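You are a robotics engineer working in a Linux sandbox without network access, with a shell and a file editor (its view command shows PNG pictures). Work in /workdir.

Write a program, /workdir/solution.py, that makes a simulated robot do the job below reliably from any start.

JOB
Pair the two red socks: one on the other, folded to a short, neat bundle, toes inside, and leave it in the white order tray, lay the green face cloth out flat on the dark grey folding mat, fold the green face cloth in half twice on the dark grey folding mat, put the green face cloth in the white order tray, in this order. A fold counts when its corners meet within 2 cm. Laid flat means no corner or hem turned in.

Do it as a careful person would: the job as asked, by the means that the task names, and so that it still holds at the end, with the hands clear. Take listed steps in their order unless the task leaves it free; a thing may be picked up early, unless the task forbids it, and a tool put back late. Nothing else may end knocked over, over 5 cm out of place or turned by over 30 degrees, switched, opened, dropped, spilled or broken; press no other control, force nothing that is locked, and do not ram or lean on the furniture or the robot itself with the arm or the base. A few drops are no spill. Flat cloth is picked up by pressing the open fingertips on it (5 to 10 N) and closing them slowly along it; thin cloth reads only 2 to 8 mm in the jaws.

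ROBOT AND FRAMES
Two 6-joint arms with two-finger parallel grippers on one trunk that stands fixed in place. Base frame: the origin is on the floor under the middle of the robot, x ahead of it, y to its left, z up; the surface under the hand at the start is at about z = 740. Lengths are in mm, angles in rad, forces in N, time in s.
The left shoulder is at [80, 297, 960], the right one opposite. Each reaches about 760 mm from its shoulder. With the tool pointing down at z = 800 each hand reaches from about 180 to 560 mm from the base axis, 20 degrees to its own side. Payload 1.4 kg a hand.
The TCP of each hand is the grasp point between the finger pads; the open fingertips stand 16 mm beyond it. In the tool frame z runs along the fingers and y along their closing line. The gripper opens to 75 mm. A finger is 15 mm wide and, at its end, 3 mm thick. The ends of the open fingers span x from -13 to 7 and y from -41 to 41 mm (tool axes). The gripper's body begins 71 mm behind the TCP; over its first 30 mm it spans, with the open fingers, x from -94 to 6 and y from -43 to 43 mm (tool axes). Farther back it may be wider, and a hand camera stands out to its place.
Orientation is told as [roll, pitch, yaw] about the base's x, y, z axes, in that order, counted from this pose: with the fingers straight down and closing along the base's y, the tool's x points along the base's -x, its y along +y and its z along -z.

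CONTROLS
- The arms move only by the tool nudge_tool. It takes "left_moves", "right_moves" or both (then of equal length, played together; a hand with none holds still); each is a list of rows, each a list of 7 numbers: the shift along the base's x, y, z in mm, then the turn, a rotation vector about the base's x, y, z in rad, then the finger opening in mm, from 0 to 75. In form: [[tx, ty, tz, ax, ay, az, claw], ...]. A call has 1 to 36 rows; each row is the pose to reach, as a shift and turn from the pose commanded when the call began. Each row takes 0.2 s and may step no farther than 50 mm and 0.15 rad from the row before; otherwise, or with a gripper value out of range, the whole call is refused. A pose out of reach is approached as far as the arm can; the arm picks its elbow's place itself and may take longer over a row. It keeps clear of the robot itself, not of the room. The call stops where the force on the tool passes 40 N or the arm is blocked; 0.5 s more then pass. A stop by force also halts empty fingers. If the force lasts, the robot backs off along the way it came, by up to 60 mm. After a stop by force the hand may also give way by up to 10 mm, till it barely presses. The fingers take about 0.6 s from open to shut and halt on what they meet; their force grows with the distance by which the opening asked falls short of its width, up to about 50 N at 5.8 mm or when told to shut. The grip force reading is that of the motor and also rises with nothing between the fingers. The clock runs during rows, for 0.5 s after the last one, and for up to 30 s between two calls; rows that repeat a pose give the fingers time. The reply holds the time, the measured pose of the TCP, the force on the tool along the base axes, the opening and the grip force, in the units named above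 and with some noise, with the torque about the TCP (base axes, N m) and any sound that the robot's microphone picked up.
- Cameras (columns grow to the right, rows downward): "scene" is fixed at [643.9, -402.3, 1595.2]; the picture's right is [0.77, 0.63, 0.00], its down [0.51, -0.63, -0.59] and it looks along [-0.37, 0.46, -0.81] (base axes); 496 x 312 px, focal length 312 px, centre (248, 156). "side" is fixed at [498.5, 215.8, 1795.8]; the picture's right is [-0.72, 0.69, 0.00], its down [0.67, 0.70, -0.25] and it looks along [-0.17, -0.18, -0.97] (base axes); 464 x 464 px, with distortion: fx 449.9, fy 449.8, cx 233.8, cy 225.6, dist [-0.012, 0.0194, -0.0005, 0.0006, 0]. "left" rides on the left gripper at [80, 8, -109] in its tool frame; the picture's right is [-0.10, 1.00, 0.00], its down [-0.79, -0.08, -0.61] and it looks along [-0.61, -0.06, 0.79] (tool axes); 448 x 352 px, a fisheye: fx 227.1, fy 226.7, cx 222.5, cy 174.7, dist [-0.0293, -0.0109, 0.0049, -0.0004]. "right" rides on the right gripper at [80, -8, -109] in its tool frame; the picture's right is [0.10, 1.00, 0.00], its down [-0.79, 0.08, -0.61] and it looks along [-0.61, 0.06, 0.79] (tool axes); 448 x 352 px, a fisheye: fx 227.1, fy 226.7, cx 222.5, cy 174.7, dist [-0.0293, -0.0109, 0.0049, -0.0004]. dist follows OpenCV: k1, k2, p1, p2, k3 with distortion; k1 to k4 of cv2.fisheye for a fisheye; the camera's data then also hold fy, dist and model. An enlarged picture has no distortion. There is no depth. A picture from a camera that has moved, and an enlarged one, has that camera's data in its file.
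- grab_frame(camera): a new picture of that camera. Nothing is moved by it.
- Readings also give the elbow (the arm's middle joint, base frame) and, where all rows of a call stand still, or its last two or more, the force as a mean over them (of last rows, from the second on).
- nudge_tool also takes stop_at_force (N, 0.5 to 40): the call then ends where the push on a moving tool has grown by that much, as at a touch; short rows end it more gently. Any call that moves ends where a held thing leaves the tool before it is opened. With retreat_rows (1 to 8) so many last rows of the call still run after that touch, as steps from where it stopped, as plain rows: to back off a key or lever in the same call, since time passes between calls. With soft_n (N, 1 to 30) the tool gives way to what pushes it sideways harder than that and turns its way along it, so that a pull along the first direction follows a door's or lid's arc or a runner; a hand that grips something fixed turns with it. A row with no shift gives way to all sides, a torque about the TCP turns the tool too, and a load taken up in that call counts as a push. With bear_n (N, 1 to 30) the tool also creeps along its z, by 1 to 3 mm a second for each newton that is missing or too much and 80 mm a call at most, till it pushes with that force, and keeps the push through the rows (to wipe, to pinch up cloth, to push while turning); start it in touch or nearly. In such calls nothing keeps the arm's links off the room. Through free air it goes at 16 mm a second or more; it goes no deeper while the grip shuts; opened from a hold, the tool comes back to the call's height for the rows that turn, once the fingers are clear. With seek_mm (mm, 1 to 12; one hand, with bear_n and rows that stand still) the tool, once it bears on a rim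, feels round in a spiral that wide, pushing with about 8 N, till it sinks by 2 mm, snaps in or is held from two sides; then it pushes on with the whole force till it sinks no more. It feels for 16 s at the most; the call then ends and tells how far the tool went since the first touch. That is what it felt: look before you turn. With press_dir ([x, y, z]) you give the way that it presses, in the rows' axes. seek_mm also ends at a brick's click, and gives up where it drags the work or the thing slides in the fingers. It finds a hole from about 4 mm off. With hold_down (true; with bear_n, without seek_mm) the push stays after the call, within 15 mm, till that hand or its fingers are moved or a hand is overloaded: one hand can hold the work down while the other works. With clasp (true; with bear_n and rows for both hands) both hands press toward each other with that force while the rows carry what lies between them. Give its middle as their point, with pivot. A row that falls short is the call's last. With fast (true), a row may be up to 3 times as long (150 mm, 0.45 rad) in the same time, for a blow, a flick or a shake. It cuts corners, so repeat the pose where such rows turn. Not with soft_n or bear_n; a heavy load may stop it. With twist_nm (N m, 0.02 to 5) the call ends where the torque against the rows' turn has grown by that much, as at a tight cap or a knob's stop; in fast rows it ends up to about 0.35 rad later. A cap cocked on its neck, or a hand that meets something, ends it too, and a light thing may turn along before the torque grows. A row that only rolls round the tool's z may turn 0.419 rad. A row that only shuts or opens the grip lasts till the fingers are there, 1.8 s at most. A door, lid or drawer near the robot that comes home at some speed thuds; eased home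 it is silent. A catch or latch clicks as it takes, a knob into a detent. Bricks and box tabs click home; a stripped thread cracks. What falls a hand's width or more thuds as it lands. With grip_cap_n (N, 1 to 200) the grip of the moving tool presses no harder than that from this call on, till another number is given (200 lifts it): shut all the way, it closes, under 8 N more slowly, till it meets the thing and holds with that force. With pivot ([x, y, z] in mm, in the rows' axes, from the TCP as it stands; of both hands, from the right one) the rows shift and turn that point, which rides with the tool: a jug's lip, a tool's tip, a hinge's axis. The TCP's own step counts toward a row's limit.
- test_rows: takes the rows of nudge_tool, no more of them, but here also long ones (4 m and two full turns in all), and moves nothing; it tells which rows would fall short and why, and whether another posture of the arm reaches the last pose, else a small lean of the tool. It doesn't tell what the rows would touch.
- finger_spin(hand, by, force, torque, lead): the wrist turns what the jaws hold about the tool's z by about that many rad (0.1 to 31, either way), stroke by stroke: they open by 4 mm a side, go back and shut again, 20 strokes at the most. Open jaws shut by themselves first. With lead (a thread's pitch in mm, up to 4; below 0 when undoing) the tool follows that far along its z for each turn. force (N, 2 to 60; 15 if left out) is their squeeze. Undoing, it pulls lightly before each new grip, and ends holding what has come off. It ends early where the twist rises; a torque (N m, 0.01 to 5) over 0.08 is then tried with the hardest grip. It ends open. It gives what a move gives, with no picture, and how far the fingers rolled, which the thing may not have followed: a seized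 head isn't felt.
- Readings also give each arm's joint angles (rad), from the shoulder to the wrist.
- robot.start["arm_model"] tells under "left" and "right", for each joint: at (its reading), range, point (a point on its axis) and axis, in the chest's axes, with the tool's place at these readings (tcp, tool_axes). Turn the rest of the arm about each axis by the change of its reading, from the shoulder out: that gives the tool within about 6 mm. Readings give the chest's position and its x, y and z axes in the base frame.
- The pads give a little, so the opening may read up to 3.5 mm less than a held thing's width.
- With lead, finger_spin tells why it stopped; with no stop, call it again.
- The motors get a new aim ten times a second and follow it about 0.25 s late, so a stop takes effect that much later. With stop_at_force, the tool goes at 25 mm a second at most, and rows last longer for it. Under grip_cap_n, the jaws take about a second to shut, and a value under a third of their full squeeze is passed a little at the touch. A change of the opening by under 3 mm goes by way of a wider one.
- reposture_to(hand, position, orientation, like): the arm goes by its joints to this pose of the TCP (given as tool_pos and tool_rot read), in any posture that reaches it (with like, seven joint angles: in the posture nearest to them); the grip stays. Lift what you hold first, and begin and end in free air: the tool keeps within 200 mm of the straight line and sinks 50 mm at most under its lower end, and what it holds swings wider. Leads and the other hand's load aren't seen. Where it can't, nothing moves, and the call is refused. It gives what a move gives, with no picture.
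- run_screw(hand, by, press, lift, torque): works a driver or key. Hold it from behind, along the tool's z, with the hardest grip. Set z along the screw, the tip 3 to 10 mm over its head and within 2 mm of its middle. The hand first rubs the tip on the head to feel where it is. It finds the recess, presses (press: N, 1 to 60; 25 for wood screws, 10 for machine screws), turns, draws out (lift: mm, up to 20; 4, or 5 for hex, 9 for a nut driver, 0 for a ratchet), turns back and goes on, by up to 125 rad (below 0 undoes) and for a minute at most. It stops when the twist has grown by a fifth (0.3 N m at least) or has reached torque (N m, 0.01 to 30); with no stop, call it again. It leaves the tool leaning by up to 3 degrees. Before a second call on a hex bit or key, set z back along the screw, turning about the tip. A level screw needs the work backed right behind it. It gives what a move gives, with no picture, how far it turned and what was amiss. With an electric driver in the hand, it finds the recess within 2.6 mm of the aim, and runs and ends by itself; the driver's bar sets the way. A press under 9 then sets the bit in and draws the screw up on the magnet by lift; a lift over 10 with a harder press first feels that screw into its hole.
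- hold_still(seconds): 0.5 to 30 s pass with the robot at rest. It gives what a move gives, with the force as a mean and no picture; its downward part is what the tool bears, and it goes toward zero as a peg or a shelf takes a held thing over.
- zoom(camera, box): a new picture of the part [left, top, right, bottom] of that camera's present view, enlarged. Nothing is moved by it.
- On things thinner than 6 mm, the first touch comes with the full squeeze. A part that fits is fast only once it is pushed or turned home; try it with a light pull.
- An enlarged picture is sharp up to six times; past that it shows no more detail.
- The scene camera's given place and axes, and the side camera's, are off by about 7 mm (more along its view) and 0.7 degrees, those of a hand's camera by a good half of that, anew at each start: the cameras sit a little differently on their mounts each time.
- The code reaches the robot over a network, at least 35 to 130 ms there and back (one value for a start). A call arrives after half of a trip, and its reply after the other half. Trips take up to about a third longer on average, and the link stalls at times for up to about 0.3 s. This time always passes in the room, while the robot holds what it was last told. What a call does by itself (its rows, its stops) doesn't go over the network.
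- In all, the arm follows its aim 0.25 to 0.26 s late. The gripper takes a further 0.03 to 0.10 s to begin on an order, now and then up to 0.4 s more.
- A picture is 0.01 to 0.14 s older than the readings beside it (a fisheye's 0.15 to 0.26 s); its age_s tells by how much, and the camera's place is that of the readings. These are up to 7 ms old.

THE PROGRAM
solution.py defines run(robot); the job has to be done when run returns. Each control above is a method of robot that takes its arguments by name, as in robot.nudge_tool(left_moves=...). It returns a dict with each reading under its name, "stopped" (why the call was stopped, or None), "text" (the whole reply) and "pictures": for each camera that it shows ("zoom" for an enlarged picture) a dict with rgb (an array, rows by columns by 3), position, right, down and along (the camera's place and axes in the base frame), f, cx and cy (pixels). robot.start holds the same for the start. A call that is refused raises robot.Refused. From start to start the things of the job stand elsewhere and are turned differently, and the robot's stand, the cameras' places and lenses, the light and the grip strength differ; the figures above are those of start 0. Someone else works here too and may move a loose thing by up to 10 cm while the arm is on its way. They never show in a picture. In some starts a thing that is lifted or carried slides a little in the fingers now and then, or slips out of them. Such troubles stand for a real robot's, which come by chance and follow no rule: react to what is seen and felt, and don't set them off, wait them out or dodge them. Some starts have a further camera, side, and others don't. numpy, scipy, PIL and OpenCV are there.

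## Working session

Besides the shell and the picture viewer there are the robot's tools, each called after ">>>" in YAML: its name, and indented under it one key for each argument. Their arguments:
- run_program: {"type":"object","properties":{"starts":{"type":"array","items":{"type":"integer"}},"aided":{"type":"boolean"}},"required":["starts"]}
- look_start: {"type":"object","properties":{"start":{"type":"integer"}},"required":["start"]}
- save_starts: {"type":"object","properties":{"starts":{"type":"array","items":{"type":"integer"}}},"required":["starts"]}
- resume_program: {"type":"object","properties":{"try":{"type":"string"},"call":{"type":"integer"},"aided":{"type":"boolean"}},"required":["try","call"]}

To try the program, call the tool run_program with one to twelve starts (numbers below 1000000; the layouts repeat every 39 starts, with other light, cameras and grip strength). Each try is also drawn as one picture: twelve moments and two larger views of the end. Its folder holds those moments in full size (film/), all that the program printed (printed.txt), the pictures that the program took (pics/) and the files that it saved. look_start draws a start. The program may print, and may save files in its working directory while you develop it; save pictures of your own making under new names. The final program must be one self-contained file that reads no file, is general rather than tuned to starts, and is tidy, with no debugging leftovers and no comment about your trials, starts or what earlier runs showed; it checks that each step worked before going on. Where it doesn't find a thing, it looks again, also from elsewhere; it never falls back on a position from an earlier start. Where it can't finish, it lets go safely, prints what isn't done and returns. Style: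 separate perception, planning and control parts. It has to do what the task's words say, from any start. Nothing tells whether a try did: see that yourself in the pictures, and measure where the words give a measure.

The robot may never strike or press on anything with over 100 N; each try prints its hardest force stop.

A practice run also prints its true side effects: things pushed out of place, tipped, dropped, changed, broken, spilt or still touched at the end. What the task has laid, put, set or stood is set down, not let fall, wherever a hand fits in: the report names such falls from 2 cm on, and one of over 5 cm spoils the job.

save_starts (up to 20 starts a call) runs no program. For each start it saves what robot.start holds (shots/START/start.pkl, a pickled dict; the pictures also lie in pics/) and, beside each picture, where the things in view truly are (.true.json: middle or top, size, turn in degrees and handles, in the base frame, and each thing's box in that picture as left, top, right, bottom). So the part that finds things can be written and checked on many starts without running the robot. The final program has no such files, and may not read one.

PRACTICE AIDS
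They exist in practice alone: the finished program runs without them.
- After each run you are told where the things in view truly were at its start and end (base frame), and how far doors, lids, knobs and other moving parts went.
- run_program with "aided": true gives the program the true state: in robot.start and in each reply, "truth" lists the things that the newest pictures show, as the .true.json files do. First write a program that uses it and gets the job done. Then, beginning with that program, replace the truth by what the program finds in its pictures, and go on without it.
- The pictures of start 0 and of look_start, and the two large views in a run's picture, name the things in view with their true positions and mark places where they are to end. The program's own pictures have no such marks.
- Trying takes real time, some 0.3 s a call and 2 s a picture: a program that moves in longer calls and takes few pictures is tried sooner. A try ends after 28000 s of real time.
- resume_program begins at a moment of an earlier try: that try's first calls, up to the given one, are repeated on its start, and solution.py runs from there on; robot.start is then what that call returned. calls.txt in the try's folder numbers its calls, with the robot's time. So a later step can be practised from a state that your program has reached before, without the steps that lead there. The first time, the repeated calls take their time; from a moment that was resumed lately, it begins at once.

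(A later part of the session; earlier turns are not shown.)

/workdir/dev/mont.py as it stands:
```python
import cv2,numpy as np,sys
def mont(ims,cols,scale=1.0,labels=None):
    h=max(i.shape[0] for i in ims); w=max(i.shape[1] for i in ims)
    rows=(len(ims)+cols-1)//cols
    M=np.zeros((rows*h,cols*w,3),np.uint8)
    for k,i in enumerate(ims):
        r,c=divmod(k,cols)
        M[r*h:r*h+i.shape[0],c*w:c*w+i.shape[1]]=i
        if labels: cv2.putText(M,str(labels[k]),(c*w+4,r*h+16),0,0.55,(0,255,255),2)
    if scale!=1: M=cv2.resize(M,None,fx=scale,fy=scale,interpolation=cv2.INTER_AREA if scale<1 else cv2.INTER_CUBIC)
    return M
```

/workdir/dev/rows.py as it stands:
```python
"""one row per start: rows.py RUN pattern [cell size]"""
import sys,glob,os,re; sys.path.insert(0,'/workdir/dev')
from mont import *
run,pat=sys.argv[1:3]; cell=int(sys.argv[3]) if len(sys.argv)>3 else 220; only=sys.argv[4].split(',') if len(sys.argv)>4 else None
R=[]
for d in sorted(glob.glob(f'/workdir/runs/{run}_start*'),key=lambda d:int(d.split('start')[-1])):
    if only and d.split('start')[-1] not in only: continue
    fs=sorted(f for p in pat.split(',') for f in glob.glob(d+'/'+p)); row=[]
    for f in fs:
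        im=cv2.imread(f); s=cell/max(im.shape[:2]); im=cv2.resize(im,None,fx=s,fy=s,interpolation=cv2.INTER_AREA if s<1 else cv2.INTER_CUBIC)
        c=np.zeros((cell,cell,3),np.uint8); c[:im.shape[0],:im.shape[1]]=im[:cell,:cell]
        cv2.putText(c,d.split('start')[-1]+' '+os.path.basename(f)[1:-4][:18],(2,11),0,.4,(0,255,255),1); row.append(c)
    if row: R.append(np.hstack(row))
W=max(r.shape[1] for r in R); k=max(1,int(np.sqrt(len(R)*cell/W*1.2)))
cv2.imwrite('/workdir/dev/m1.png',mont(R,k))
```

>>> run_program:
  starts: [0,1,2,3,4,5,6,7,8,11]

```text
start 0: the program ran to its end; ended at 194 s after 123 calls; force stops 1, the hardest at 50 N; side effects: none; picture: runs/018_start0/film.png
truly, at the start (base frame, mm): white order tray top [390.0, 399.0, 745.0], turned 97.0 degrees; red sock middle [287.0, 130.0, 746.0]; red sock middle [437.0, 110.0, 746.0]; green face cloth middle [373.0, -164.0, 760.0]; dark grey folding mat top [350.0, 130.0, 742.0], turned 90.0 degrees; white order tray middle [390.0, 399.0, 761.0], turned -83.0 degrees; brown folding box lid flap middle [330.0, -357.0, 741.0], turned to 0.0 degrees (shut 90.0, open 0.0)
truly, at the end (base frame, mm): white order tray top [390.0, 399.0, 745.0], turned 97.0 degrees; red sock middle [231.0, 170.0, 750.0]; red sock middle [437.0, 110.0, 746.0]; green face cloth middle [373.0, -164.0, 760.0]; dark grey folding mat top [350.0, 130.0, 742.0], turned 90.0 degrees; brown folding box left back ear middle [217.0, -549.0, 741.0], turned to 0.0 degrees (shut 90.0, open 0.0); brown folding box left lid wing middle [228.0, -447.0, 741.0], turned to 0.0 degrees (shut 90.0, open 0.0); brown folding box back wall middle [330.0, -548.0, 741.0], turned to -0.0 degrees (shut 90.0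, open 0.0); brown folding box lid middle [330.0, -450.0, 741.0], turned to 0.0 degrees (shut 90.0, open 0.0); white order tray middle [390.0, 399.0, 761.0], turned -83.0 degrees; brown folding box left side middle [217.0, -652.0, 741.0], turned to -0.0 degrees (shut 90.0, open 0.0); brown folding box middle [330.0, -652.0, 741.0], turned 0.0 degrees; brown folding box lid flap middle [330.0, -357.0, 741.0], turned to 0.0 degrees (shut 90.0, open 0.0); brown folding box right lid wing middle [432.0, -447.0, 741.0], turned to 0.0 degrees (shut 90.0, open 0.0); brown folding box right back ear middle [443.0, -549.0, 741.0], turned to 0.0 degrees (shut 90.0, open 0.0); brown folding box right side middle [443.0, -652.0, 741.0], turned to -0.0 degrees (shut 90.0, open 0.0)
truly, parts that move: brown folding box lid flap turns from 90 (shut) to 0 (open) degrees: 0 at the start, 0 to 0 on the way, 0 at the end; brown folding box left back ear turns from 90 (shut) to 0 (open) degrees: 0 at the start, 0 to 0 on the way, 0 at the end; brown folding box left lid wing turns from 90 (shut) to 0 (open) degrees: 0 at the start, 0 to 0 on the way, 0 at the end; brown folding box back wall turns from 90 (shut) to 0 (open) degrees: -0 at the start, -0 to -0 on the way, -0 at the end; brown folding box lid turns from 90 (shut) to 0 (open) degrees: 0 at the start, 0 to 0 on the way, 0 at the end; brown folding box left side turns from 90 (shut) to 0 (open) degrees: -0 at the start, -0 to -0 on the way, -0 at the end; brown folding box right lid wing turns from 90 (shut) to 0 (open) degrees: 0 at the start, 0 to 0 on the way, 0 at the end; brown folding box right back ear turns from 90 (shut) to 0 (open) degrees: 0 at the start, 0 to 0 on the way, 0 at the end
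194s stack !stopped in row 6 (right  draw_out !stopped in row 5 (right  draw_out !left hand out of reach,  draw_out !stopped in row 9 (left h draw_out !stopped in row 4 (left h draw_out draw_out FAIL(gave up)

start 1: the program ran to its end; ended at 375 s after 241 calls; force stops 0; side effects: none; picture: runs/018_start1/film.png
truly, at the start (base frame, mm): white order tray top [500.0, 215.0, 744.0], turned 90.0 degrees; red sock middle [437.0, -70.0, 746.0]; red sock middle [587.0, -90.0, 746.0]; green face cloth middle [549.0, -364.0, 757.0]; dark grey folding mat top [500.0, -70.0, 742.0], turned 90.0 degrees; white order tray middle [500.0, 215.0, 760.0], turned -90.0 degrees; brown folding box lid flap middle [480.0, -557.0, 741.0], turned to 0.0 degrees (shut 90.0, open 0.0)
truly, at the end (base frame, mm): white order tray top [498.0, 222.0, 744.0], turned 88.0 degrees; red sock middle [590.0, 225.0, 762.0]; red sock middle [588.0, 225.0, 763.0]; green face cloth middle [469.0, -38.0, 745.0]; dark grey folding mat top [500.0, -70.0, 742.0], turned 90.0 degrees; brown folding box left lid wing middle [378.0, -647.0, 741.0], turned to 0.0 degrees (shut 90.0, open 0.0); brown folding box lid flap middle [480.0, -557.0, 741.0], turned to 0.0 degrees (shut 90.0, open 0.0); brown folding box lid middle [480.0, -650.0, 741.0], turned to 0.0 degrees (shut 90.0, open 0.0); brown folding box left back ear middle [367.0, -749.0, 741.0], turned to 0.0 degrees (shut 90.0, open 0.0); blue t-shirt middle [554.0, 620.0, 742.0]; brown folding box back wall middle [480.0, -748.0, 741.0], turned to -0.0 degrees (shut 90.0, open 0.0); brown folding box right lid wing middle [582.0, -647.0, 741.0], turned to 0.0 degrees (shut 90.0, open 0.0); white order tray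 middle [498.0, 222.0, 760.0], turned -92.0 degrees; brown folding box left side middle [367.0, -852.0, 741.0], turned to -0.0 degrees (shut 90.0, open 0.0)
truly, parts that move: brown folding box lid flap turns from 90 (shut) to 0 (open) degrees: 0 at the start, 0 to 0 on the way, 0 at the end; brown folding box left lid wing turns from 90 (shut) to 0 (open) degrees: 0 at the start, 0 to 0 on the way, 0 at the end; brown folding box lid turns from 90 (shut) to 0 (open) degrees: 0 at the start, 0 to 0 on the way, 0 at the end; brown folding box left back ear turns from 90 (shut) to 0 (open) degrees: 0 at the start, 0 to 0 on the way, 0 at the end; brown folding box back wall turns from 90 (shut) to 0 (open) degrees: -0 at the start, -0 to -0 on the way, -0 at the end; brown folding box right lid wing turns from 90 (shut) to 0 (open) degrees: 0 at the start, 0 to 0 on the way, 0 at the end; brown folding box left side turns from 90 (shut) to 0 (open) degrees: -0 at the start, -0 to -0 on the way, -0 at the end
375s stack toe cuff stow_bundle OK drag !stopped in row 3 (right  drag lay_out f1 f2 stow_packet drag lay_out lay_out FAIL(gave up)

start 2: the program ran to its end; ended at 127 s after 90 calls; force stops 0; side effects: none; picture: runs/018_start2/film.png
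truly, at the start (base frame, mm): white order tray top [450.0, 265.0, 744.0], turned 90.0 degrees; red sock middle [387.0, -20.0, 746.0]; red sock middle [537.0, -40.0, 746.0]; green face cloth middle [414.0, -303.0, 760.0]; dark grey folding mat top [450.0, -20.0, 742.0], turned 90.0 degrees; white order tray middle [450.0, 265.0, 760.0], turned -90.0 degrees; brown folding box lid flap middle [430.0, -507.0, 741.0], turned to 0.0 degrees (shut 90.0, open 0.0)
truly, at the end (base frame, mm): white order tray top [450.0, 265.0, 744.0], turned 90.0 degrees; red sock middle [497.0, 124.0, 758.0]; red sock middle [567.0, 319.0, 759.0]; green face cloth middle [414.0, -303.0, 760.0]; dark grey folding mat top [450.0, -20.0, 742.0], turned 90.0 degrees; brown folding box left lid wing middle [328.0, -597.0, 741.0], turned to 0.0 degrees (shut 90.0, open 0.0); brown folding box lid flap middle [430.0, -507.0, 741.0], turned to 0.0 degrees (shut 90.0, open 0.0); brown folding box lid middle [430.0, -600.0, 741.0], turned to 0.0 degrees (shut 90.0, open 0.0); brown folding box left back ear middle [317.0, -699.0, 741.0], turned to 0.0 degrees (shut 90.0, open 0.0); brown folding box back wall middle [430.0, -698.0, 741.0], turned to -0.0 degrees (shut 90.0, open 0.0); blue t-shirt middle [504.0, 670.0, 742.0]; brown folding box right lid wing middle [532.0, -597.0, 741.0], turned to 0.0 degrees (shut 90.0, open 0.0); white order tray middle [450.0, 265.0, 760.0], turned -90.0 degrees; brown folding box left side middle [317.0, -802.0, 741.0], turned to -0.0 degrees (shut 90.0, open 0.0); brown folding box right back ear middle [543.0, -699.0, 741.0], turned to 0.0 degrees (shut 90.0, open 0.0); brown folding box middle [430.0, -802.0, 741.0], turned 0.0 degrees
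truly, parts that move: brown folding box lid flap turns from 90 (shut) to 0 (open) degrees: 0 at the start, 0 to 0 on the way, 0 at the end; brown folding box left lid wing turns from 90 (shut) to 0 (open) degrees: 0 at the start, 0 to 0 on the way, 0 at the end; brown folding box lid turns from 90 (shut) to 0 (open) degrees: 0 at the start, 0 to 0 on the way, 0 at the end; brown folding box left back ear turns from 90 (shut) to 0 (open) degrees: 0 at the start, 0 to 0 on the way, 0 at the end; brown folding box back wall turns from 90 (shut) to 0 (open) degrees: -0 at the start, -0 to -0 on the way, -0 at the end; brown folding box right lid wing turns from 90 (shut) to 0 (open) degrees: 0 at the start, 0 to 0 on the way, 0 at the end; brown folding box left side turns from 90 (shut) to 0 (open) degrees: -0 at the start, -0 to -0 on the way, -0 at the end; brown folding box right back ear turns from 90 (shut) to 0 (open) degrees: 0 at the start, 0 to 0 on the way, 0 at the end
127s stack toe cuff stow_bundle !there is no way to reach !there is no way to reach !there is no way to reach FAIL(gave up)

start 3: the program ran to its end; ended at 178 s after 118 calls; force stops 0; side effects: none; picture: runs/018_start3/film.png
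truly, at the start (base frame, mm): white order tray top [431.0, 366.0, 744.0], turned -89.0 degrees; red sock middle [287.0, 80.0, 746.0]; red sock middle [437.0, 60.0, 746.0]; green face cloth middle [378.0, -203.0, 760.0]; dark grey folding mat top [350.0, 80.0, 742.0], turned 90.0 degrees; white order tray middle [431.0, 366.0, 760.0], turned 91.0 degrees; brown folding box lid flap middle [330.0, -407.0, 741.0], turned to 0.0 degrees (shut 90.0, open 0.0)
truly, at the end (base frame, mm): white order tray top [431.0, 366.0, 744.0], turned -89.0 degrees; red sock middle [481.0, 153.0, 753.0]; red sock middle [483.0, 149.0, 754.0]; green face cloth middle [378.0, -203.0, 760.0]; dark grey folding mat top [350.0, 80.0, 742.0], turned 90.0 degrees; brown folding box left lid wing middle [228.0, -497.0, 741.0], turned to 0.0 degrees (shut 90.0, open 0.0); brown folding box lid middle [330.0, -500.0, 741.0], turned to 0.0 degrees (shut 90.0, open 0.0); brown folding box lid flap middle [330.0, -407.0, 741.0], turned to 0.0 degrees (shut 90.0, open 0.0); brown folding box left back ear middle [217.0, -599.0, 741.0], turned to 0.0 degrees (shut 90.0, open 0.0); brown folding box back wall middle [330.0, -598.0, 741.0], turned to -0.0 degrees (shut 90.0, open 0.0); brown folding box right lid wing middle [432.0, -497.0, 741.0], turned to 0.0 degrees (shut 90.0, open 0.0); white order tray middle [431.0, 366.0, 760.0], turned 91.0 degrees; brown folding box right back ear middle [443.0, -599.0, 741.0], turned to 0.0 degrees (shut 90.0, open 0.0); brown folding box left side middle [217.0, -702.0, 741.0], turned to -0.0 degrees (shut 90.0, open 0.0); brown folding box middle [330.0, -702.0, 741.0], turned 0.0 degrees; brown folding box right side middle [443.0, -702.0, 741.0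], turned to -0.0 degrees (shut 90.0, open 0.0)
truly, parts that move: brown folding box lid flap turns from 90 (shut) to 0 (open) degrees: 0 at the start, 0 to 0 on the way, 0 at the end; brown folding box left lid wing turns from 90 (shut) to 0 (open) degrees: 0 at the start, 0 to 0 on the way, 0 at the end; brown folding box lid turns from 90 (shut) to 0 (open) degrees: 0 at the start, 0 to 0 on the way, 0 at the end; brown folding box left back ear turns from 90 (shut) to 0 (open) degrees: 0 at the start, 0 to 0 on the way, 0 at the end; brown folding box back wall turns from 90 (shut) to 0 (open) degrees: -0 at the start, -0 to -0 on the way, -0 at the end; brown folding box right lid wing turns from 90 (shut) to 0 (open) degrees: 0 at the start, 0 to 0 on the way, 0 at the end; brown folding box right back ear turns from 90 (shut) to 0 (open) degrees: 0 at the start, 0 to 0 on the way, 0 at the end; brown folding box left side turns from 90 (shut) to 0 (open) degrees: -0 at the start, -0 to -0 on the way, -0 at the end
178s stack toe cuff cuff cuff cuff cuff FAIL(gave up)

start 4: the program ran to its end; ended at 184 s after 120 calls; force stops 0; side effects: none; picture: runs/018_start4/film.png
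truly, at the start (base frame, mm): white order tray top [654.0, 323.0, 745.0], turned 85.0 degrees; red sock middle [337.0, 80.0, 746.0]; red sock middle [487.0, 60.0, 746.0]; green face cloth middle [345.0, -206.0, 758.0]; dark grey folding mat top [400.0, 80.0, 742.0], turned 90.0 degrees; brown folding box lid flap middle [380.0, -407.0, 741.0], turned to 0.0 degrees (shut 90.0, open 0.0); white order tray middle [654.0, 323.0, 761.0], turned -95.0 degrees; brown folding box left lid wing middle [278.0, -497.0, 741.0], turned to 0.0 degrees (shut 90.0, open 0.0)
truly, at the end (base frame, mm): white order tray top [654.0, 323.0, 745.0], turned 85.0 degrees; red sock middle [386.0, 64.0, 753.0]; red sock middle [386.0, 75.0, 752.0]; green face cloth middle [345.0, -206.0, 758.0]; dark grey folding mat top [400.0, 80.0, 742.0], turned 90.0 degrees; brown folding box left lid wing middle [278.0, -497.0, 741.0], turned to 0.0 degrees (shut 90.0, open 0.0); brown folding box left back ear middle [267.0, -599.0, 741.0], turned to 0.0 degrees (shut 90.0, open 0.0); brown folding box lid middle [380.0, -500.0, 741.0], turned to 0.0 degrees (shut 90.0, open 0.0); brown folding box lid flap middle [380.0, -407.0, 741.0], turned to 0.0 degrees (shut 90.0, open 0.0); brown folding box back wall middle [380.0, -598.0, 741.0], turned to -0.0 degrees (shut 90.0, open 0.0); brown folding box left side middle [267.0, -702.0, 741.0], turned to -0.0 degrees (shut 90.0, open 0.0); brown folding box right lid wing middle [482.0, -497.0, 741.0], turned to 0.0 degrees (shut 90.0, open 0.0); brown folding box middle [380.0, -702.0, 741.0], turned 0.0 degrees; brown folding box right back ear middle [493.0, -599.0, 741.0], turned to 0.0 degrees (shut 90.0, open 0.0); brown folding box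 right side middle [493.0, -702.0, 741.0], turned to -0.0 degrees (shut 90.0, open 0.0); brown folding box left front ear middle [267.0, -804.0, 741.0], turned to -0.0 degrees (shut 90.0, open 0.0)
truly, parts that move: brown folding box lid flap turns from 90 (shut) to 0 (open) degrees: 0 at the start, 0 to 0 on the way, 0 at the end; brown folding box left lid wing turns from 90 (shut) to 0 (open) degrees: 0 at the start, 0 to 0 on the way, 0 at the end; brown folding box left back ear turns from 90 (shut) to 0 (open) degrees: 0 at the start, 0 to 0 on the way, 0 at the end; brown folding box lid turns from 90 (shut) to 0 (open) degrees: 0 at the start, 0 to 0 on the way, 0 at the end; brown folding box back wall turns from 90 (shut) to 0 (open) degrees: -0 at the start, -0 to -0 on the way, -0 at the end; brown folding box left side turns from 90 (shut) to 0 (open) degrees: -0 at the start, -0 to -0 on the way, -0 at the end; brown folding box right lid wing turns from 90 (shut) to 0 (open) degrees: 0 at the start, 0 to 0 on the way, 0 at the end; brown folding box right back ear turns from 90 (shut) to 0 (open) degrees: 0 at the start, 0 to 0 on the way, 0 at the end
184s stack toe toe draw_out draw_out !stopped in row 6 (right  draw_out !stopped in row 5 (left h draw_out !stopped in row 5 (left h FAIL(gave up)

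start 5: the program ran to its end; ended at 190 s after 116 calls; force stops 0; side effects: none; picture: runs/018_start5/film.png
truly, at the start (base frame, mm): white order tray top [564.0, 317.0, 744.0], turned -87.0 degrees; red sock middle [437.0, 30.0, 746.0]; red sock middle [587.0, 10.0, 746.0]; green face cloth middle [471.0, -257.0, 759.0]; dark grey folding mat top [500.0, 30.0, 742.0], turned 90.0 degrees; white order tray middle [564.0, 317.0, 760.0], turned 93.0 degrees
truly, at the end (base frame, mm): white order tray top [564.0, 317.0, 744.0], turned -87.0 degrees; red sock middle [385.0, -19.0, 751.0]; red sock middle [532.0, 129.0, 755.0]; green face cloth middle [471.0, -257.0, 759.0]; dark grey folding mat top [500.0, 30.0, 742.0], turned 90.0 degrees; brown folding box left lid wing middle [378.0, -547.0, 741.0], turned to 0.0 degrees (shut 90.0, open 0.0); brown folding box left back ear middle [367.0, -649.0, 741.0], turned to 0.0 degrees (shut 90.0, open 0.0); brown folding box lid flap middle [480.0, -457.0, 741.0], turned to 0.0 degrees (shut 90.0, open 0.0); brown folding box lid middle [480.0, -550.0, 741.0], turned to 0.0 degrees (shut 90.0, open 0.0); brown folding box back wall middle [480.0, -648.0, 741.0], turned to -0.0 degrees (shut 90.0, open 0.0); brown folding box left side middle [367.0, -752.0, 741.0], turned to -0.0 degrees (shut 90.0, open 0.0); brown folding box right lid wing middle [582.0, -547.0, 741.0], turned to 0.0 degrees (shut 90.0, open 0.0); brown folding box middle [480.0, -752.0, 741.0], turned 0.0 degrees; white order tray middle [564.0, 317.0, 760.0], turned 93.0 degrees; blue t-shirt middle [554.0, 720.0, 742.0]; brown folding box right back ear middle [593.0, -649.0, 741.0], turned to 0.0 degrees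 (shut 90.0, open 0.0)
truly, parts that move: brown folding box left lid wing turns from 90 (shut) to 0 (open) degrees: 0 at the start, 0 to 0 on the way, 0 at the end; brown folding box left back ear turns from 90 (shut) to 0 (open) degrees: 0 at the start, 0 to 0 on the way, 0 at the end; brown folding box lid flap turns from 90 (shut) to 0 (open) degrees: 0 at the start, 0 to 0 on the way, 0 at the end; brown folding box lid turns from 90 (shut) to 0 (open) degrees: 0 at the start, 0 to 0 on the way, 0 at the end; brown folding box back wall turns from 90 (shut) to 0 (open) degrees: -0 at the start, -0 to -0 on the way, -0 at the end; brown folding box left side turns from 90 (shut) to 0 (open) degrees: -0 at the start, -0 to -0 on the way, -0 at the end; brown folding box right lid wing turns from 90 (shut) to 0 (open) degrees: 0 at the start, 0 to 0 on the way, 0 at the end; brown folding box right back ear turns from 90 (shut) to 0 (open) degrees: 0 at the start, 0 to 0 on the way, 0 at the end
190s stack toe cuff draw_out draw_out draw_out !not where  draw_out FAIL(gave up)

start 6: the program ran to its end; ended at 290 s after 189 calls; force stops 0; side effects: none; picture: runs/018_start6/film.png
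truly, at the start (base frame, mm): white order tray top [450.0, 365.0, 744.0], turned 90.0 degrees; red sock middle [387.0, 80.0, 746.0]; red sock middle [576.0, 54.0, 746.0]; green face cloth middle [474.0, -202.0, 758.0]; dark grey folding mat top [450.0, 80.0, 742.0], turned 90.0 degrees; white order tray middle [450.0, 365.0, 760.0], turned -90.0 degrees; brown folding box lid flap middle [430.0, -407.0, 741.0], turned to 0.0 degrees (shut 90.0, open 0.0)
truly, at the end (base frame, mm): white order tray top [450.0, 365.0, 744.0], turned 90.0 degrees; red sock middle [549.0, 360.0, 762.0]; red sock middle [554.0, 360.0, 764.0]; green face cloth middle [378.0, 350.0, 759.0]; dark grey folding mat top [450.0, 80.0, 742.0], turned 90.0 degrees; brown folding box left lid wing middle [328.0, -497.0, 741.0], turned to 0.0 degrees (shut 90.0, open 0.0); brown folding box left back ear middle [317.0, -599.0, 741.0], turned to 0.0 degrees (shut 90.0, open 0.0); brown folding box lid middle [430.0, -500.0, 741.0], turned to 0.0 degrees (shut 90.0, open 0.0); brown folding box lid flap middle [430.0, -407.0, 741.0], turned to 0.0 degrees (shut 90.0, open 0.0); brown folding box back wall middle [430.0, -598.0, 741.0], turned to -0.0 degrees (shut 90.0, open 0.0); brown folding box left side middle [317.0, -702.0, 741.0], turned to -0.0 degrees (shut 90.0, open 0.0); white order tray middle [450.0, 365.0, 760.0], turned -90.0 degrees; brown folding box middle [430.0, -702.0, 741.0], turned 0.0 degrees; brown folding box right lid wing middle [532.0, -497.0, 741.0], turned to 0.0 degrees (shut 90.0, open 0.0); brown folding box right back ear middle [543.0, -599.0, 741.0], turned to 0.0 degrees (shut 90.0, open 0.0); brown folding box left front ear middle [317.0, -804.0,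 741.0], turned to -0.0 degrees (shut 90.0, open 0.0)
truly, parts that move: brown folding box lid flap turns from 90 (shut) to 0 (open) degrees: 0 at the start, 0 to 0 on the way, 0 at the end; brown folding box left lid wing turns from 90 (shut) to 0 (open) degrees: 0 at the start, 0 to 0 on the way, 0 at the end; brown folding box left back ear turns from 90 (shut) to 0 (open) degrees: 0 at the start, 0 to 0 on the way, 0 at the end; brown folding box lid turns from 90 (shut) to 0 (open) degrees: 0 at the start, 0 to 0 on the way, 0 at the end; brown folding box back wall turns from 90 (shut) to 0 (open) degrees: -0 at the start, -0 to -0 on the way, -0 at the end; brown folding box left side turns from 90 (shut) to 0 (open) degrees: -0 at the start, -0 to -0 on the way, -0 at the end; brown folding box right lid wing turns from 90 (shut) to 0 (open) degrees: 0 at the start, 0 to 0 on the way, 0 at the end; brown folding box right back ear turns from 90 (shut) to 0 (open) degrees: 0 at the start, 0 to 0 on the way, 0 at the end
288s stack toe cuff stow_bundle OK drag lay_out !not in the lay_out f1 f2 stow_packet OK

start 7: the program ran to its end; ended at 218 s after 126 calls; force stops 0; side effects: none; picture: runs/018_start7/film.png
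truly, at the start (base frame, mm): white order tray top [350.0, 365.0, 744.0], turned 90.0 degrees; red sock middle [287.0, 80.0, 746.0]; red sock middle [437.0, 60.0, 746.0]; green face cloth middle [331.0, -201.0, 759.0]; dark grey folding mat top [350.0, 80.0, 742.0], turned 90.0 degrees; white order tray middle [350.0, 365.0, 760.0], turned -90.0 degrees; brown folding box lid flap middle [330.0, -407.0, 741.0], turned to 0.0 degrees (shut 90.0, open 0.0)
truly, at the end (base frame, mm): white order tray top [350.0, 365.0, 744.0], turned 90.0 degrees; red sock middle [343.0, -41.0, 756.0]; red sock middle [507.0, 184.0, 752.0]; green face cloth middle [331.0, -201.0, 759.0]; dark grey folding mat top [350.0, 80.0, 742.0], turned 90.0 degrees; brown folding box left lid wing middle [228.0, -497.0, 741.0], turned to 0.0 degrees (shut 90.0, open 0.0); brown folding box lid middle [330.0, -500.0, 741.0], turned to 0.0 degrees (shut 90.0, open 0.0); brown folding box left back ear middle [217.0, -599.0, 741.0], turned to 0.0 degrees (shut 90.0, open 0.0); brown folding box lid flap middle [330.0, -407.0, 741.0], turned to 0.0 degrees (shut 90.0, open 0.0); brown folding box back wall middle [330.0, -598.0, 741.0], turned to -0.0 degrees (shut 90.0, open 0.0); white order tray middle [350.0, 365.0, 760.0], turned -90.0 degrees; brown folding box right lid wing middle [432.0, -497.0, 741.0], turned to 0.0 degrees (shut 90.0, open 0.0); brown folding box right back ear middle [443.0, -599.0, 741.0], turned to 0.0 degrees (shut 90.0, open 0.0); brown folding box left side middle [217.0, -702.0, 741.0], turned to -0.0 degrees (shut 90.0, open 0.0); brown folding box middle [330.0, -702.0, 741.0], turned 0.0 degrees; brown folding box right side middle [443.0, -702.0, 741.0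], turned to -0.0 degrees (shut 90.0, open 0.0)
truly, parts that move: brown folding box lid flap turns from 90 (shut) to 0 (open) degrees: 0 at the start, 0 to 0 on the way, 0 at the end; brown folding box left lid wing turns from 90 (shut) to 0 (open) degrees: 0 at the start, 0 to 0 on the way, 0 at the end; brown folding box lid turns from 90 (shut) to 0 (open) degrees: 0 at the start, 0 to 0 on the way, 0 at the end; brown folding box left back ear turns from 90 (shut) to 0 (open) degrees: 0 at the start, 0 to 0 on the way, 0 at the end; brown folding box back wall turns from 90 (shut) to 0 (open) degrees: -0 at the start, -0 to -0 on the way, -0 at the end; brown folding box right lid wing turns from 90 (shut) to 0 (open) degrees: 0 at the start, 0 to 0 on the way, 0 at the end; brown folding box left side turns from 90 (shut) to 0 (open) degrees: -0 at the start, -0 to -0 on the way, -0 at the end; brown folding box right back ear turns from 90 (shut) to 0 (open) degrees: 0 at the start, 0 to 0 on the way, 0 at the end
218s stack toe cuff stow_bundle draw_out draw_out draw_out FAIL(gave up)

start 8: the program ran to its end; ended at 190 s after 122 calls; force stops 0; side effects: none; picture: runs/018_start8/film.png
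truly, at the start (base frame, mm): white order tray top [500.0, 265.0, 744.0], turned 90.0 degrees; red sock middle [437.0, -20.0, 746.0]; red sock middle [587.0, -40.0, 746.0]; green face cloth middle [505.0, -295.0, 759.0]; dark grey folding mat top [500.0, -20.0, 742.0], turned 90.0 degrees; white order tray middle [500.0, 265.0, 760.0], turned -90.0 degrees
truly, at the end (base frame, mm): white order tray top [500.0, 265.0, 744.0], turned 90.0 degrees; red sock middle [436.0, 6.0, 748.0]; red sock middle [438.0, -23.0, 750.0]; green face cloth middle [505.0, -295.0, 759.0]; dark grey folding mat top [500.0, -20.0, 742.0], turned 90.0 degrees; brown folding box left lid wing middle [378.0, -597.0, 741.0], turned to 0.0 degrees (shut 90.0, open 0.0); brown folding box lid flap middle [480.0, -507.0, 741.0], turned to 0.0 degrees (shut 90.0, open 0.0); brown folding box left back ear middle [367.0, -699.0, 741.0], turned to 0.0 degrees (shut 90.0, open 0.0); brown folding box lid middle [480.0, -600.0, 741.0], turned to 0.0 degrees (shut 90.0, open 0.0); brown folding box back wall middle [480.0, -698.0, 741.0], turned to -0.0 degrees (shut 90.0, open 0.0); brown folding box left side middle [367.0, -802.0, 741.0], turned to -0.0 degrees (shut 90.0, open 0.0); white order tray middle [500.0, 265.0, 760.0], turned -90.0 degrees; blue t-shirt middle [554.0, 670.0, 742.0]; brown folding box right lid wing middle [582.0, -597.0, 741.0], turned to 0.0 degrees (shut 90.0, open 0.0); brown folding box middle [480.0, -802.0, 741.0], turned 0.0 degrees; brown folding box right back ear middle [593.0, -699.0, 741.0], turned to 0.0 degrees (shut 90.0, open 0.0)
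truly, parts that move: brown folding box left lid wing turns from 90 (shut) to 0 (open) degrees: 0 at the start, 0 to 0 on the way, 0 at the end; brown folding box lid flap turns from 90 (shut) to 0 (open) degrees: 0 at the start, 0 to 0 on the way, 0 at the end; brown folding box left back ear turns from 90 (shut) to 0 (open) degrees: 0 at the start, 0 to 0 on the way, 0 at the end; brown folding box lid turns from 90 (shut) to 0 (open) degrees: 0 at the start, 0 to 0 on the way, 0 at the end; brown folding box back wall turns from 90 (shut) to 0 (open) degrees: -0 at the start, -0 to -0 on the way, -0 at the end; brown folding box left side turns from 90 (shut) to 0 (open) degrees: -0 at the start, -0 to -0 on the way, -0 at the end; brown folding box right lid wing turns from 90 (shut) to 0 (open) degrees: 0 at the start, 0 to 0 on the way, 0 at the end; brown folding box right back ear turns from 90 (shut) to 0 (open) degrees: 0 at the start, 0 to 0 on the way, 0 at the end
190s stack !stopped in row 5 (right  stack toe toe toe toe toe FAIL(gave up)

start 11: the program ran to its end; ended at 191 s after 123 calls; force stops 0; side effects: none; picture: runs/018_start11/film.png
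truly, at the start (base frame, mm): white order tray top [559.0, 441.0, 744.0], turned -89.0 degrees; red sock middle [387.0, 130.0, 746.0]; red sock middle [537.0, 110.0, 746.0]; green face cloth middle [458.0, -149.0, 759.0]; dark grey folding mat top [450.0, 130.0, 742.0], turned 90.0 degrees; white order tray middle [559.0, 441.0, 760.0], turned 91.0 degrees; brown folding box lid flap middle [430.0, -357.0, 741.0], turned to 0.0 degrees (shut 90.0, open 0.0)
truly, at the end (base frame, mm): white order tray top [559.0, 441.0, 744.0], turned -89.0 degrees; red sock middle [599.0, 104.0, 752.0]; red sock middle [384.0, 113.0, 750.0]; green face cloth middle [458.0, -149.0, 759.0]; dark grey folding mat top [450.0, 130.0, 742.0], turned 90.0 degrees; brown folding box left back ear middle [317.0, -549.0, 741.0], turned to 0.0 degrees (shut 90.0, open 0.0); brown folding box left lid wing middle [328.0, -447.0, 741.0], turned to 0.0 degrees (shut 90.0, open 0.0); brown folding box left side middle [317.0, -652.0, 741.0], turned to -0.0 degrees (shut 90.0, open 0.0); brown folding box back wall middle [430.0, -548.0, 741.0], turned to -0.0 degrees (shut 90.0, open 0.0); brown folding box lid middle [430.0, -450.0, 741.0], turned to 0.0 degrees (shut 90.0, open 0.0); brown folding box lid flap middle [430.0, -357.0, 741.0], turned to 0.0 degrees (shut 90.0, open 0.0); brown folding box middle [430.0, -652.0, 741.0], turned 0.0 degrees; brown folding box left front ear middle [317.0, -754.0, 741.0], turned to -0.0 degrees (shut 90.0, open 0.0); brown folding box right lid wing middle [532.0, -447.0, 741.0], turned to 0.0 degrees (shut 90.0, open 0.0); brown folding box right back ear middle [543.0, -549.0, 741.0], turned to 0.0 degrees (shut 90.0, open 0.0); brown folding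 box front wall middle [430.0, -755.0, 741.0], turned to -0.0 degrees (shut 90.0, open 0.0)
truly, parts that move: brown folding box lid flap turns from 90 (shut) to 0 (open) degrees: 0 at the start, 0 to 0 on the way, 0 at the end; brown folding box left back ear turns from 90 (shut) to 0 (open) degrees: 0 at the start, 0 to 0 on the way, 0 at the end; brown folding box left lid wing turns from 90 (shut) to 0 (open) degrees: 0 at the start, 0 to 0 on the way, 0 at the end; brown folding box left side turns from 90 (shut) to 0 (open) degrees: -0 at the start, -0 to -0 on the way, -0 at the end; brown folding box back wall turns from 90 (shut) to 0 (open) degrees: -0 at the start, -0 to -0 on the way, -0 at the end; brown folding box lid turns from 90 (shut) to 0 (open) degrees: 0 at the start, 0 to 0 on the way, 0 at the end; brown folding box right lid wing turns from 90 (shut) to 0 (open) degrees: 0 at the start, 0 to 0 on the way, 0 at the end; brown folding box right back ear turns from 90 (shut) to 0 (open) degrees: 0 at the start, 0 to 0 on the way, 0 at the end
191s stack !stopped in row 6 (right  draw_out draw_out !stopped in row 9 (left h draw_out draw_out draw_out draw_out !stopped in row 11 (left  FAIL(gave up)
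```

```bash
cd /workdir; python3 dev/rows.py 018 "s0[1-7]*.png" 200; grep -h "SETBACK" runs/018_start*/log.txt | cut -c1-170 | sort | uniq -c
```

```text
      1 SETBACK left hand out of reach, approached as far as the arm can
      1 SETBACK stopped in row 11 (left hand): the held thing left the tool; the commanded pose is now the measured one
      1 SETBACK stopped in row 3 (right hand): the held thing left the tool; the commanded pose is now the measured one
      1 SETBACK stopped in row 4 (left hand): the held thing left the tool; the commanded pose is now the measured one
      2 SETBACK stopped in row 5 (left hand): the held thing left the tool; the commanded pose is now the measured one
      1 SETBACK stopped in row 5 (right hand): the force on the tool passed its limit at 50 N (the readings are from after the stop); the commanded pose is now the measured one
      1 SETBACK stopped in row 5 (right hand): the held thing left the tool; the commanded pose is now the measured one
      1 SETBACK stopped in row 6 (right hand): the arm was blocked; the commanded pose is now the measured one
      2 SETBACK stopped in row 6 (right hand): the held thing left the tool; the commanded pose is now the measured one
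      2 SETBACK stopped in row 9 (left hand): the held thing left the tool; the commanded pose is now the measured one
      1 SETBACK the fabric is not in the fingers
      1 SETBACK the fabric is not where it was
      3 SETBACK there is no way to reach it
```

View /workdir/dev/m1.png

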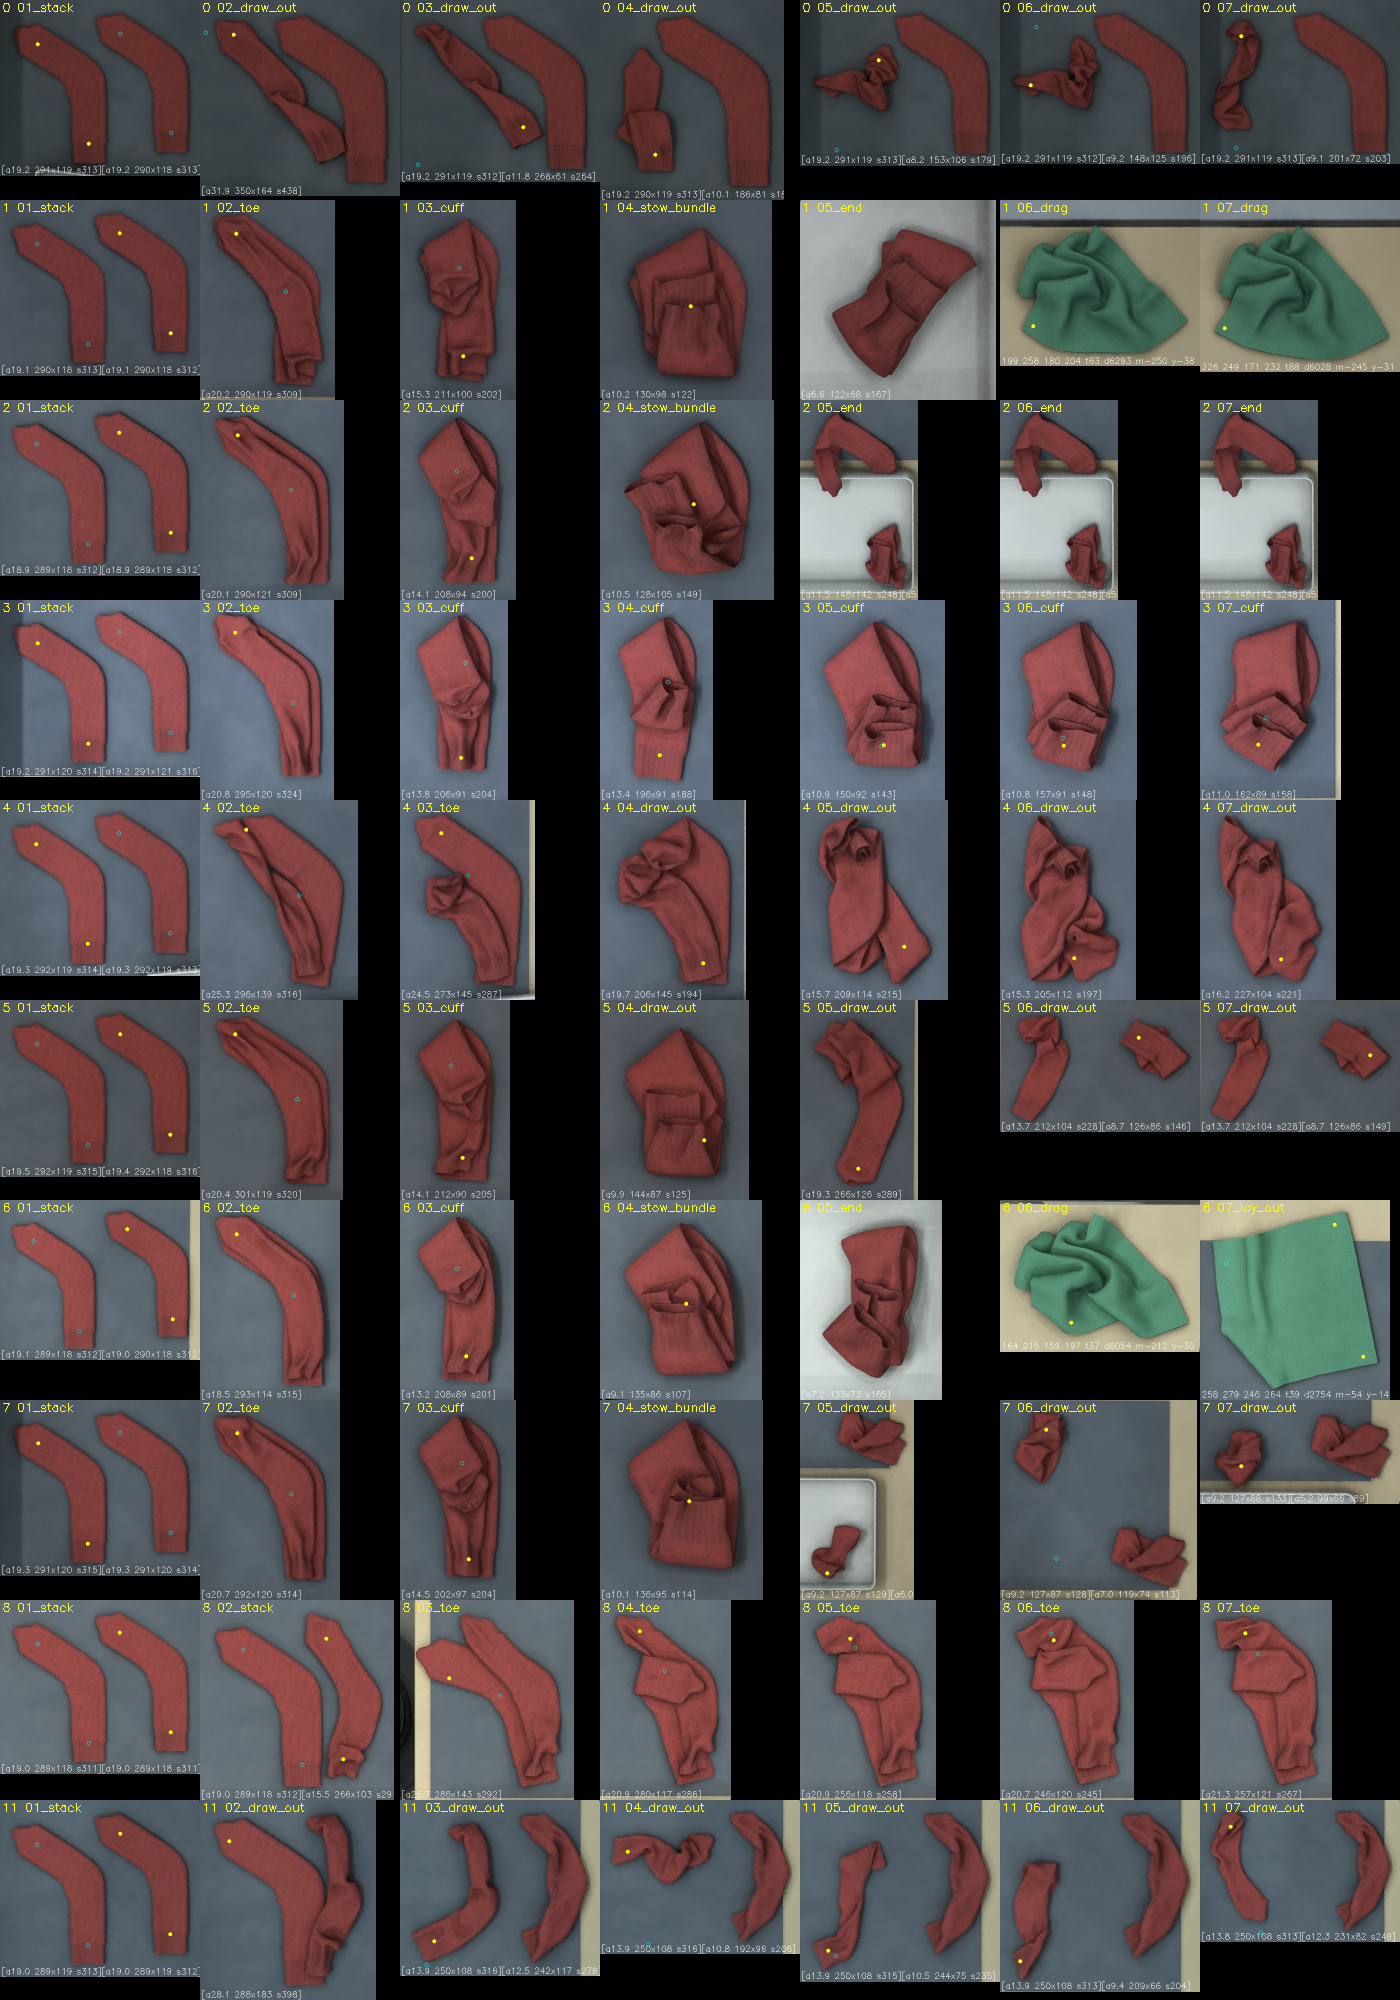

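```bash
cd /workdir && for n in 0 8 11; do echo "--- $n"; grep -v "^drift" runs/018_start$n/log.txt | sed -n '3,17p' | cut -c1-190; done; echo; grep -B9 -A1 "passed its limit" runs/018_start0/log.txt | head -14| cut -c1-190
```

```text
--- 0
== DO stack 0.9 r[233.7  52.5]y70l12>[383.8  32.7]y70 l[326.  233.6]y-95l12>[476.  213.6]y-95
#6 [10|15] nudge  L17 [326.7 235.1 823. ] Fz=1.1 g=36.0/0
#7 [14|17] nudge  R17 [233.7  55.4 824.9] Fz=1.2 g=36.9/0
#10 [16|23] nudge  L3 [327.3 234.6 771.6] Fz=1.1 g=36.0/0 R3 [235.1  56.8 772.2] Fz=1.5 g=36.9/0
#11 [17|28] nudge  L2 [328.5 232.5 744.3] Fz=1.9 g=36.0/0 R2 [236.1  53.8 746.1] Fz=4.5 g=39.0/0
#12 [19|35] nudge  L2 [327.  232.7 742.8] Fz=7.6 g=36.0/0 R2 [236.3  53.9 745.6] Fz=10.1 g=35.0/1
#13 [26|82] nudge  L7 [325.9 232.7 742.3] Fz=10.2 g=3.3/50 R7 [238.5  55.  745.3] Fz=9.5 g=3.5/17
#14 [27|92] nudge  L2 [326.4 232.8 742.8] Fz=4.2 g=3.3/50 R2 [238.7  55.3 745.8] Fz=4.3 g=3.5/16
#15 [28|111] nudge  L5 [320.7 234.1 807.6] Fz=-3.4 g=3.3/50 R5 [225.2  48.2 779.4] Fz=-15.9 g=3.2/16
#16 [30|123] nudge  L14 [421.3 199.3 805.1] Fz=-2.3 g=3.3/50 R14 [350.7  27.  810.8] Fz=-2.4 g=0.1/0 STOP stopped in row 6 (right hand): the held thing left the tool; the commanded pose is n
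SETBACK stopped in row 6 (right hand): the held thing left the tool; the commanded pose is now the measured one
#17 [31|128] nudge  R1 [344.7  31.9 813.8] Fz=-0.7 g=40.1/0
#18 [34|163] nudge  R16 [ 258.4 -490.   950.5] Fz=-3.2 g=40.1/0
#19 [36|175] nudge  L5 [423.3 198.6 777.1] Fz=0.7 g=3.3/51
#20 [38|181] nudge  L3 [425.  200.2 777.1] Fz=0.2 g=45.5/0
--- 8
== DO stack 1.1 r[ 529.4 -115.8]y35l12>[380.7 -95.6]y35 l[622.1  64.9]y-25l32>[473.2  84.9]y-25
#6 [11|14] nudge  L17 [624.7  60.9 827.2] Fz=1.6 g=35.8/0
#7 [14|16] nudge  R15 [ 529.8 -119.5  830.1] Fz=2.2 g=36.5/0
#10 [16|20] nudge  L3 [623.   61.9 776.5] Fz=1.6 g=35.8/0 R3 [ 530.3 -118.2  775.7] Fz=1.6 g=36.5/0
#11 [18|24] nudge  L2 [625.1  63.8 749.5] Fz=2.3 g=35.8/0 R2 [ 533.  -115.5  744.3] Fz=2.0 g=35.6/0
#12 [19|30] nudge  L3 [624.6  64.2 742. ] Fz=9.8 g=35.8/0 R3 [ 531.2 -115.4  740.5] Fz=7.4 g=35.6/0
#13 [21|43] nudge  L7 [630.2  62.  742.1] Fz=9.3 g=3.7/6 R7 [ 531.3 -115.2  740.3] Fz=7.8 g=3.5/14
#14 [22|52] nudge  L3 [631.9  61.4 744.2] Fz=2.0 g=3.4/6 R3 [ 532.5 -115.3  741.6] Fz=3.0 g=3.5/13
#15 [24|62] nudge  L5 [618.5  63.7 795.2] Fz=-3.5 g=3.4/6 R5 [ 530.7 -118.7  768.1] Fz=-11.6 g=3.4/11
#16 [26|73] nudge  L11 [558.1  57.3 797.2] Fz=1.5 g=3.7/5 R11 [ 471.2 -120.5  821.7] Fz=0.8 g=0.0/40 STOP stopped in row 5 (right hand): the held thing left the tool; the commanded pose is n
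SETBACK stopped in row 5 (right hand): the held thing left the tool; the commanded pose is now the measured one
#17 [27|78] nudge  R1 [ 471.  -120.8  821.7] Fz=0.9 g=40.2/0
#18 [30|94] nudge  R13 [ 260.1 -500.1  932.2] Fz=-2.2 g=40.2/0
#19 [32|103] nudge  L5 [541.3  58.8 747.7] Fz=-1.5 g=3.7/5
#20 [34|113] nudge  L3 [541.8  57.9 748. ] Fz=-1.9 g=44.1/0
--- 11
== DO stack 0.7 r[483.4  32.1]y35l20>[333.9  52.1]y35 l[574.3 213.8]y-85l16>[425.1 233.7]y-85
#6 [10|14] nudge  L16 [573.4 215.3 820.9] Fz=-1.6 g=35.8/0
#7 [14|17] nudge  R17 [481.1  35.9 828.7] Fz=1.8 g=36.5/0
#10 [16|22] nudge  L3 [579.1 214.7 778.6] Fz=1.9 g=35.8/0 R3 [482.1  36.4 777.4] Fz=2.0 g=36.5/0
#11 [17|24] nudge  L2 [574.7 214.9 746.5] Fz=2.9 g=35.8/0 R2 [481.6  33.3 745.3] Fz=2.6 g=36.5/0
#12 [18|30] nudge  L2 [575.6 214.2 740.8] Fz=8.8 g=35.8/0 R2 [483.7  33.3 741.9] Fz=7.8 g=36.5/0
#13 [20|48] nudge  L7 [573.9 214.4 740.8] Fz=9.9 g=3.9/12 R7 [487.   33.2 741.6] Fz=9.1 g=3.3/15
#14 [21|58] nudge  L2 [574.6 213.7 742. ] Fz=4.0 g=3.9/12 R2 [487.7  33.8 742.5] Fz=4.0 g=3.3/15
#15 [22|68] nudge  L5 [569.8 214.3 798.4] Fz=-3.0 g=3.9/12 R5 [471.3  32.6 769.2] Fz=-10.5 g=3.3/15
#16 [24|78] nudge  L11 [487.5 208.1 813.8] Fz=1.1 g=3.9/12 R11 [403.1  29.9 817.3] Fz=0.3 g=0.7/0 STOP stopped in row 6 (right hand): the held thing left the tool; the commanded pose is now 
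SETBACK stopped in row 6 (right hand): the held thing left the tool; the commanded pose is now the measured one
#17 [25|82] nudge  R1 [406.4  29.9 818.4] Fz=-0.3 g=39.9/0
#18 [29|96] nudge  R16 [ 262.6 -497.8  931.6] Fz=-3.0 g=39.9/0
#19 [30|105] nudge  L5 [446.5 215.7 757.8] Fz=0.8 g=3.9/12
#20 [32|111] nudge  L3 [447.4 215.5 758. ] Fz=-1.0 g=44.8/0

== DO draw_out 7.4 r[275.7  24.8]y60l4>[233.5  21.4]y70
#26 [48|195] nudge  R16 [271.7  33.6 833.9] Fz=2.2 g=40.1/0
drift [1.5 2.2] 0.006
#28 [49|198] nudge  R3 [272.5  35.1 780.1] Fz=1.6 g=40.1/0
#29 [50|200] nudge  R2 [274.1  27.4 745.4] Fz=5.5 g=40.4/0
#30 [51|204] nudge  R2 [273.8  27.1 744.8] Fz=10.4 g=40.4/0
#31 [54|216] nudge  R7 [274.1  28.9 745. ] Fz=10.8 g=2.7/50
#32 [55|221] nudge  R2 [274.2  29.5 745.5] Fz=5.5 g=2.7/50
#33 [56|228] nudge  R3 [272.6  28.1 748.5] Fz=-2.9 g=2.7/50
#34 [57|236] nudge  R29 [258.6  30.5 776.7] Fz=-5.2 g=2.5/50 STOP stopped in row 5 (right hand): the force on the tool passed its limit at 50 N (the reading
SETBACK stopped in row 5 (right hand): the force on the tool passed its limit at 50 N (the readings are from after the stop); the commanded pose is now the measured one
#35 [58|239] nudge  L1 [278.1 499.6 952.2] Fz=-0.6 g=40.7/0
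```

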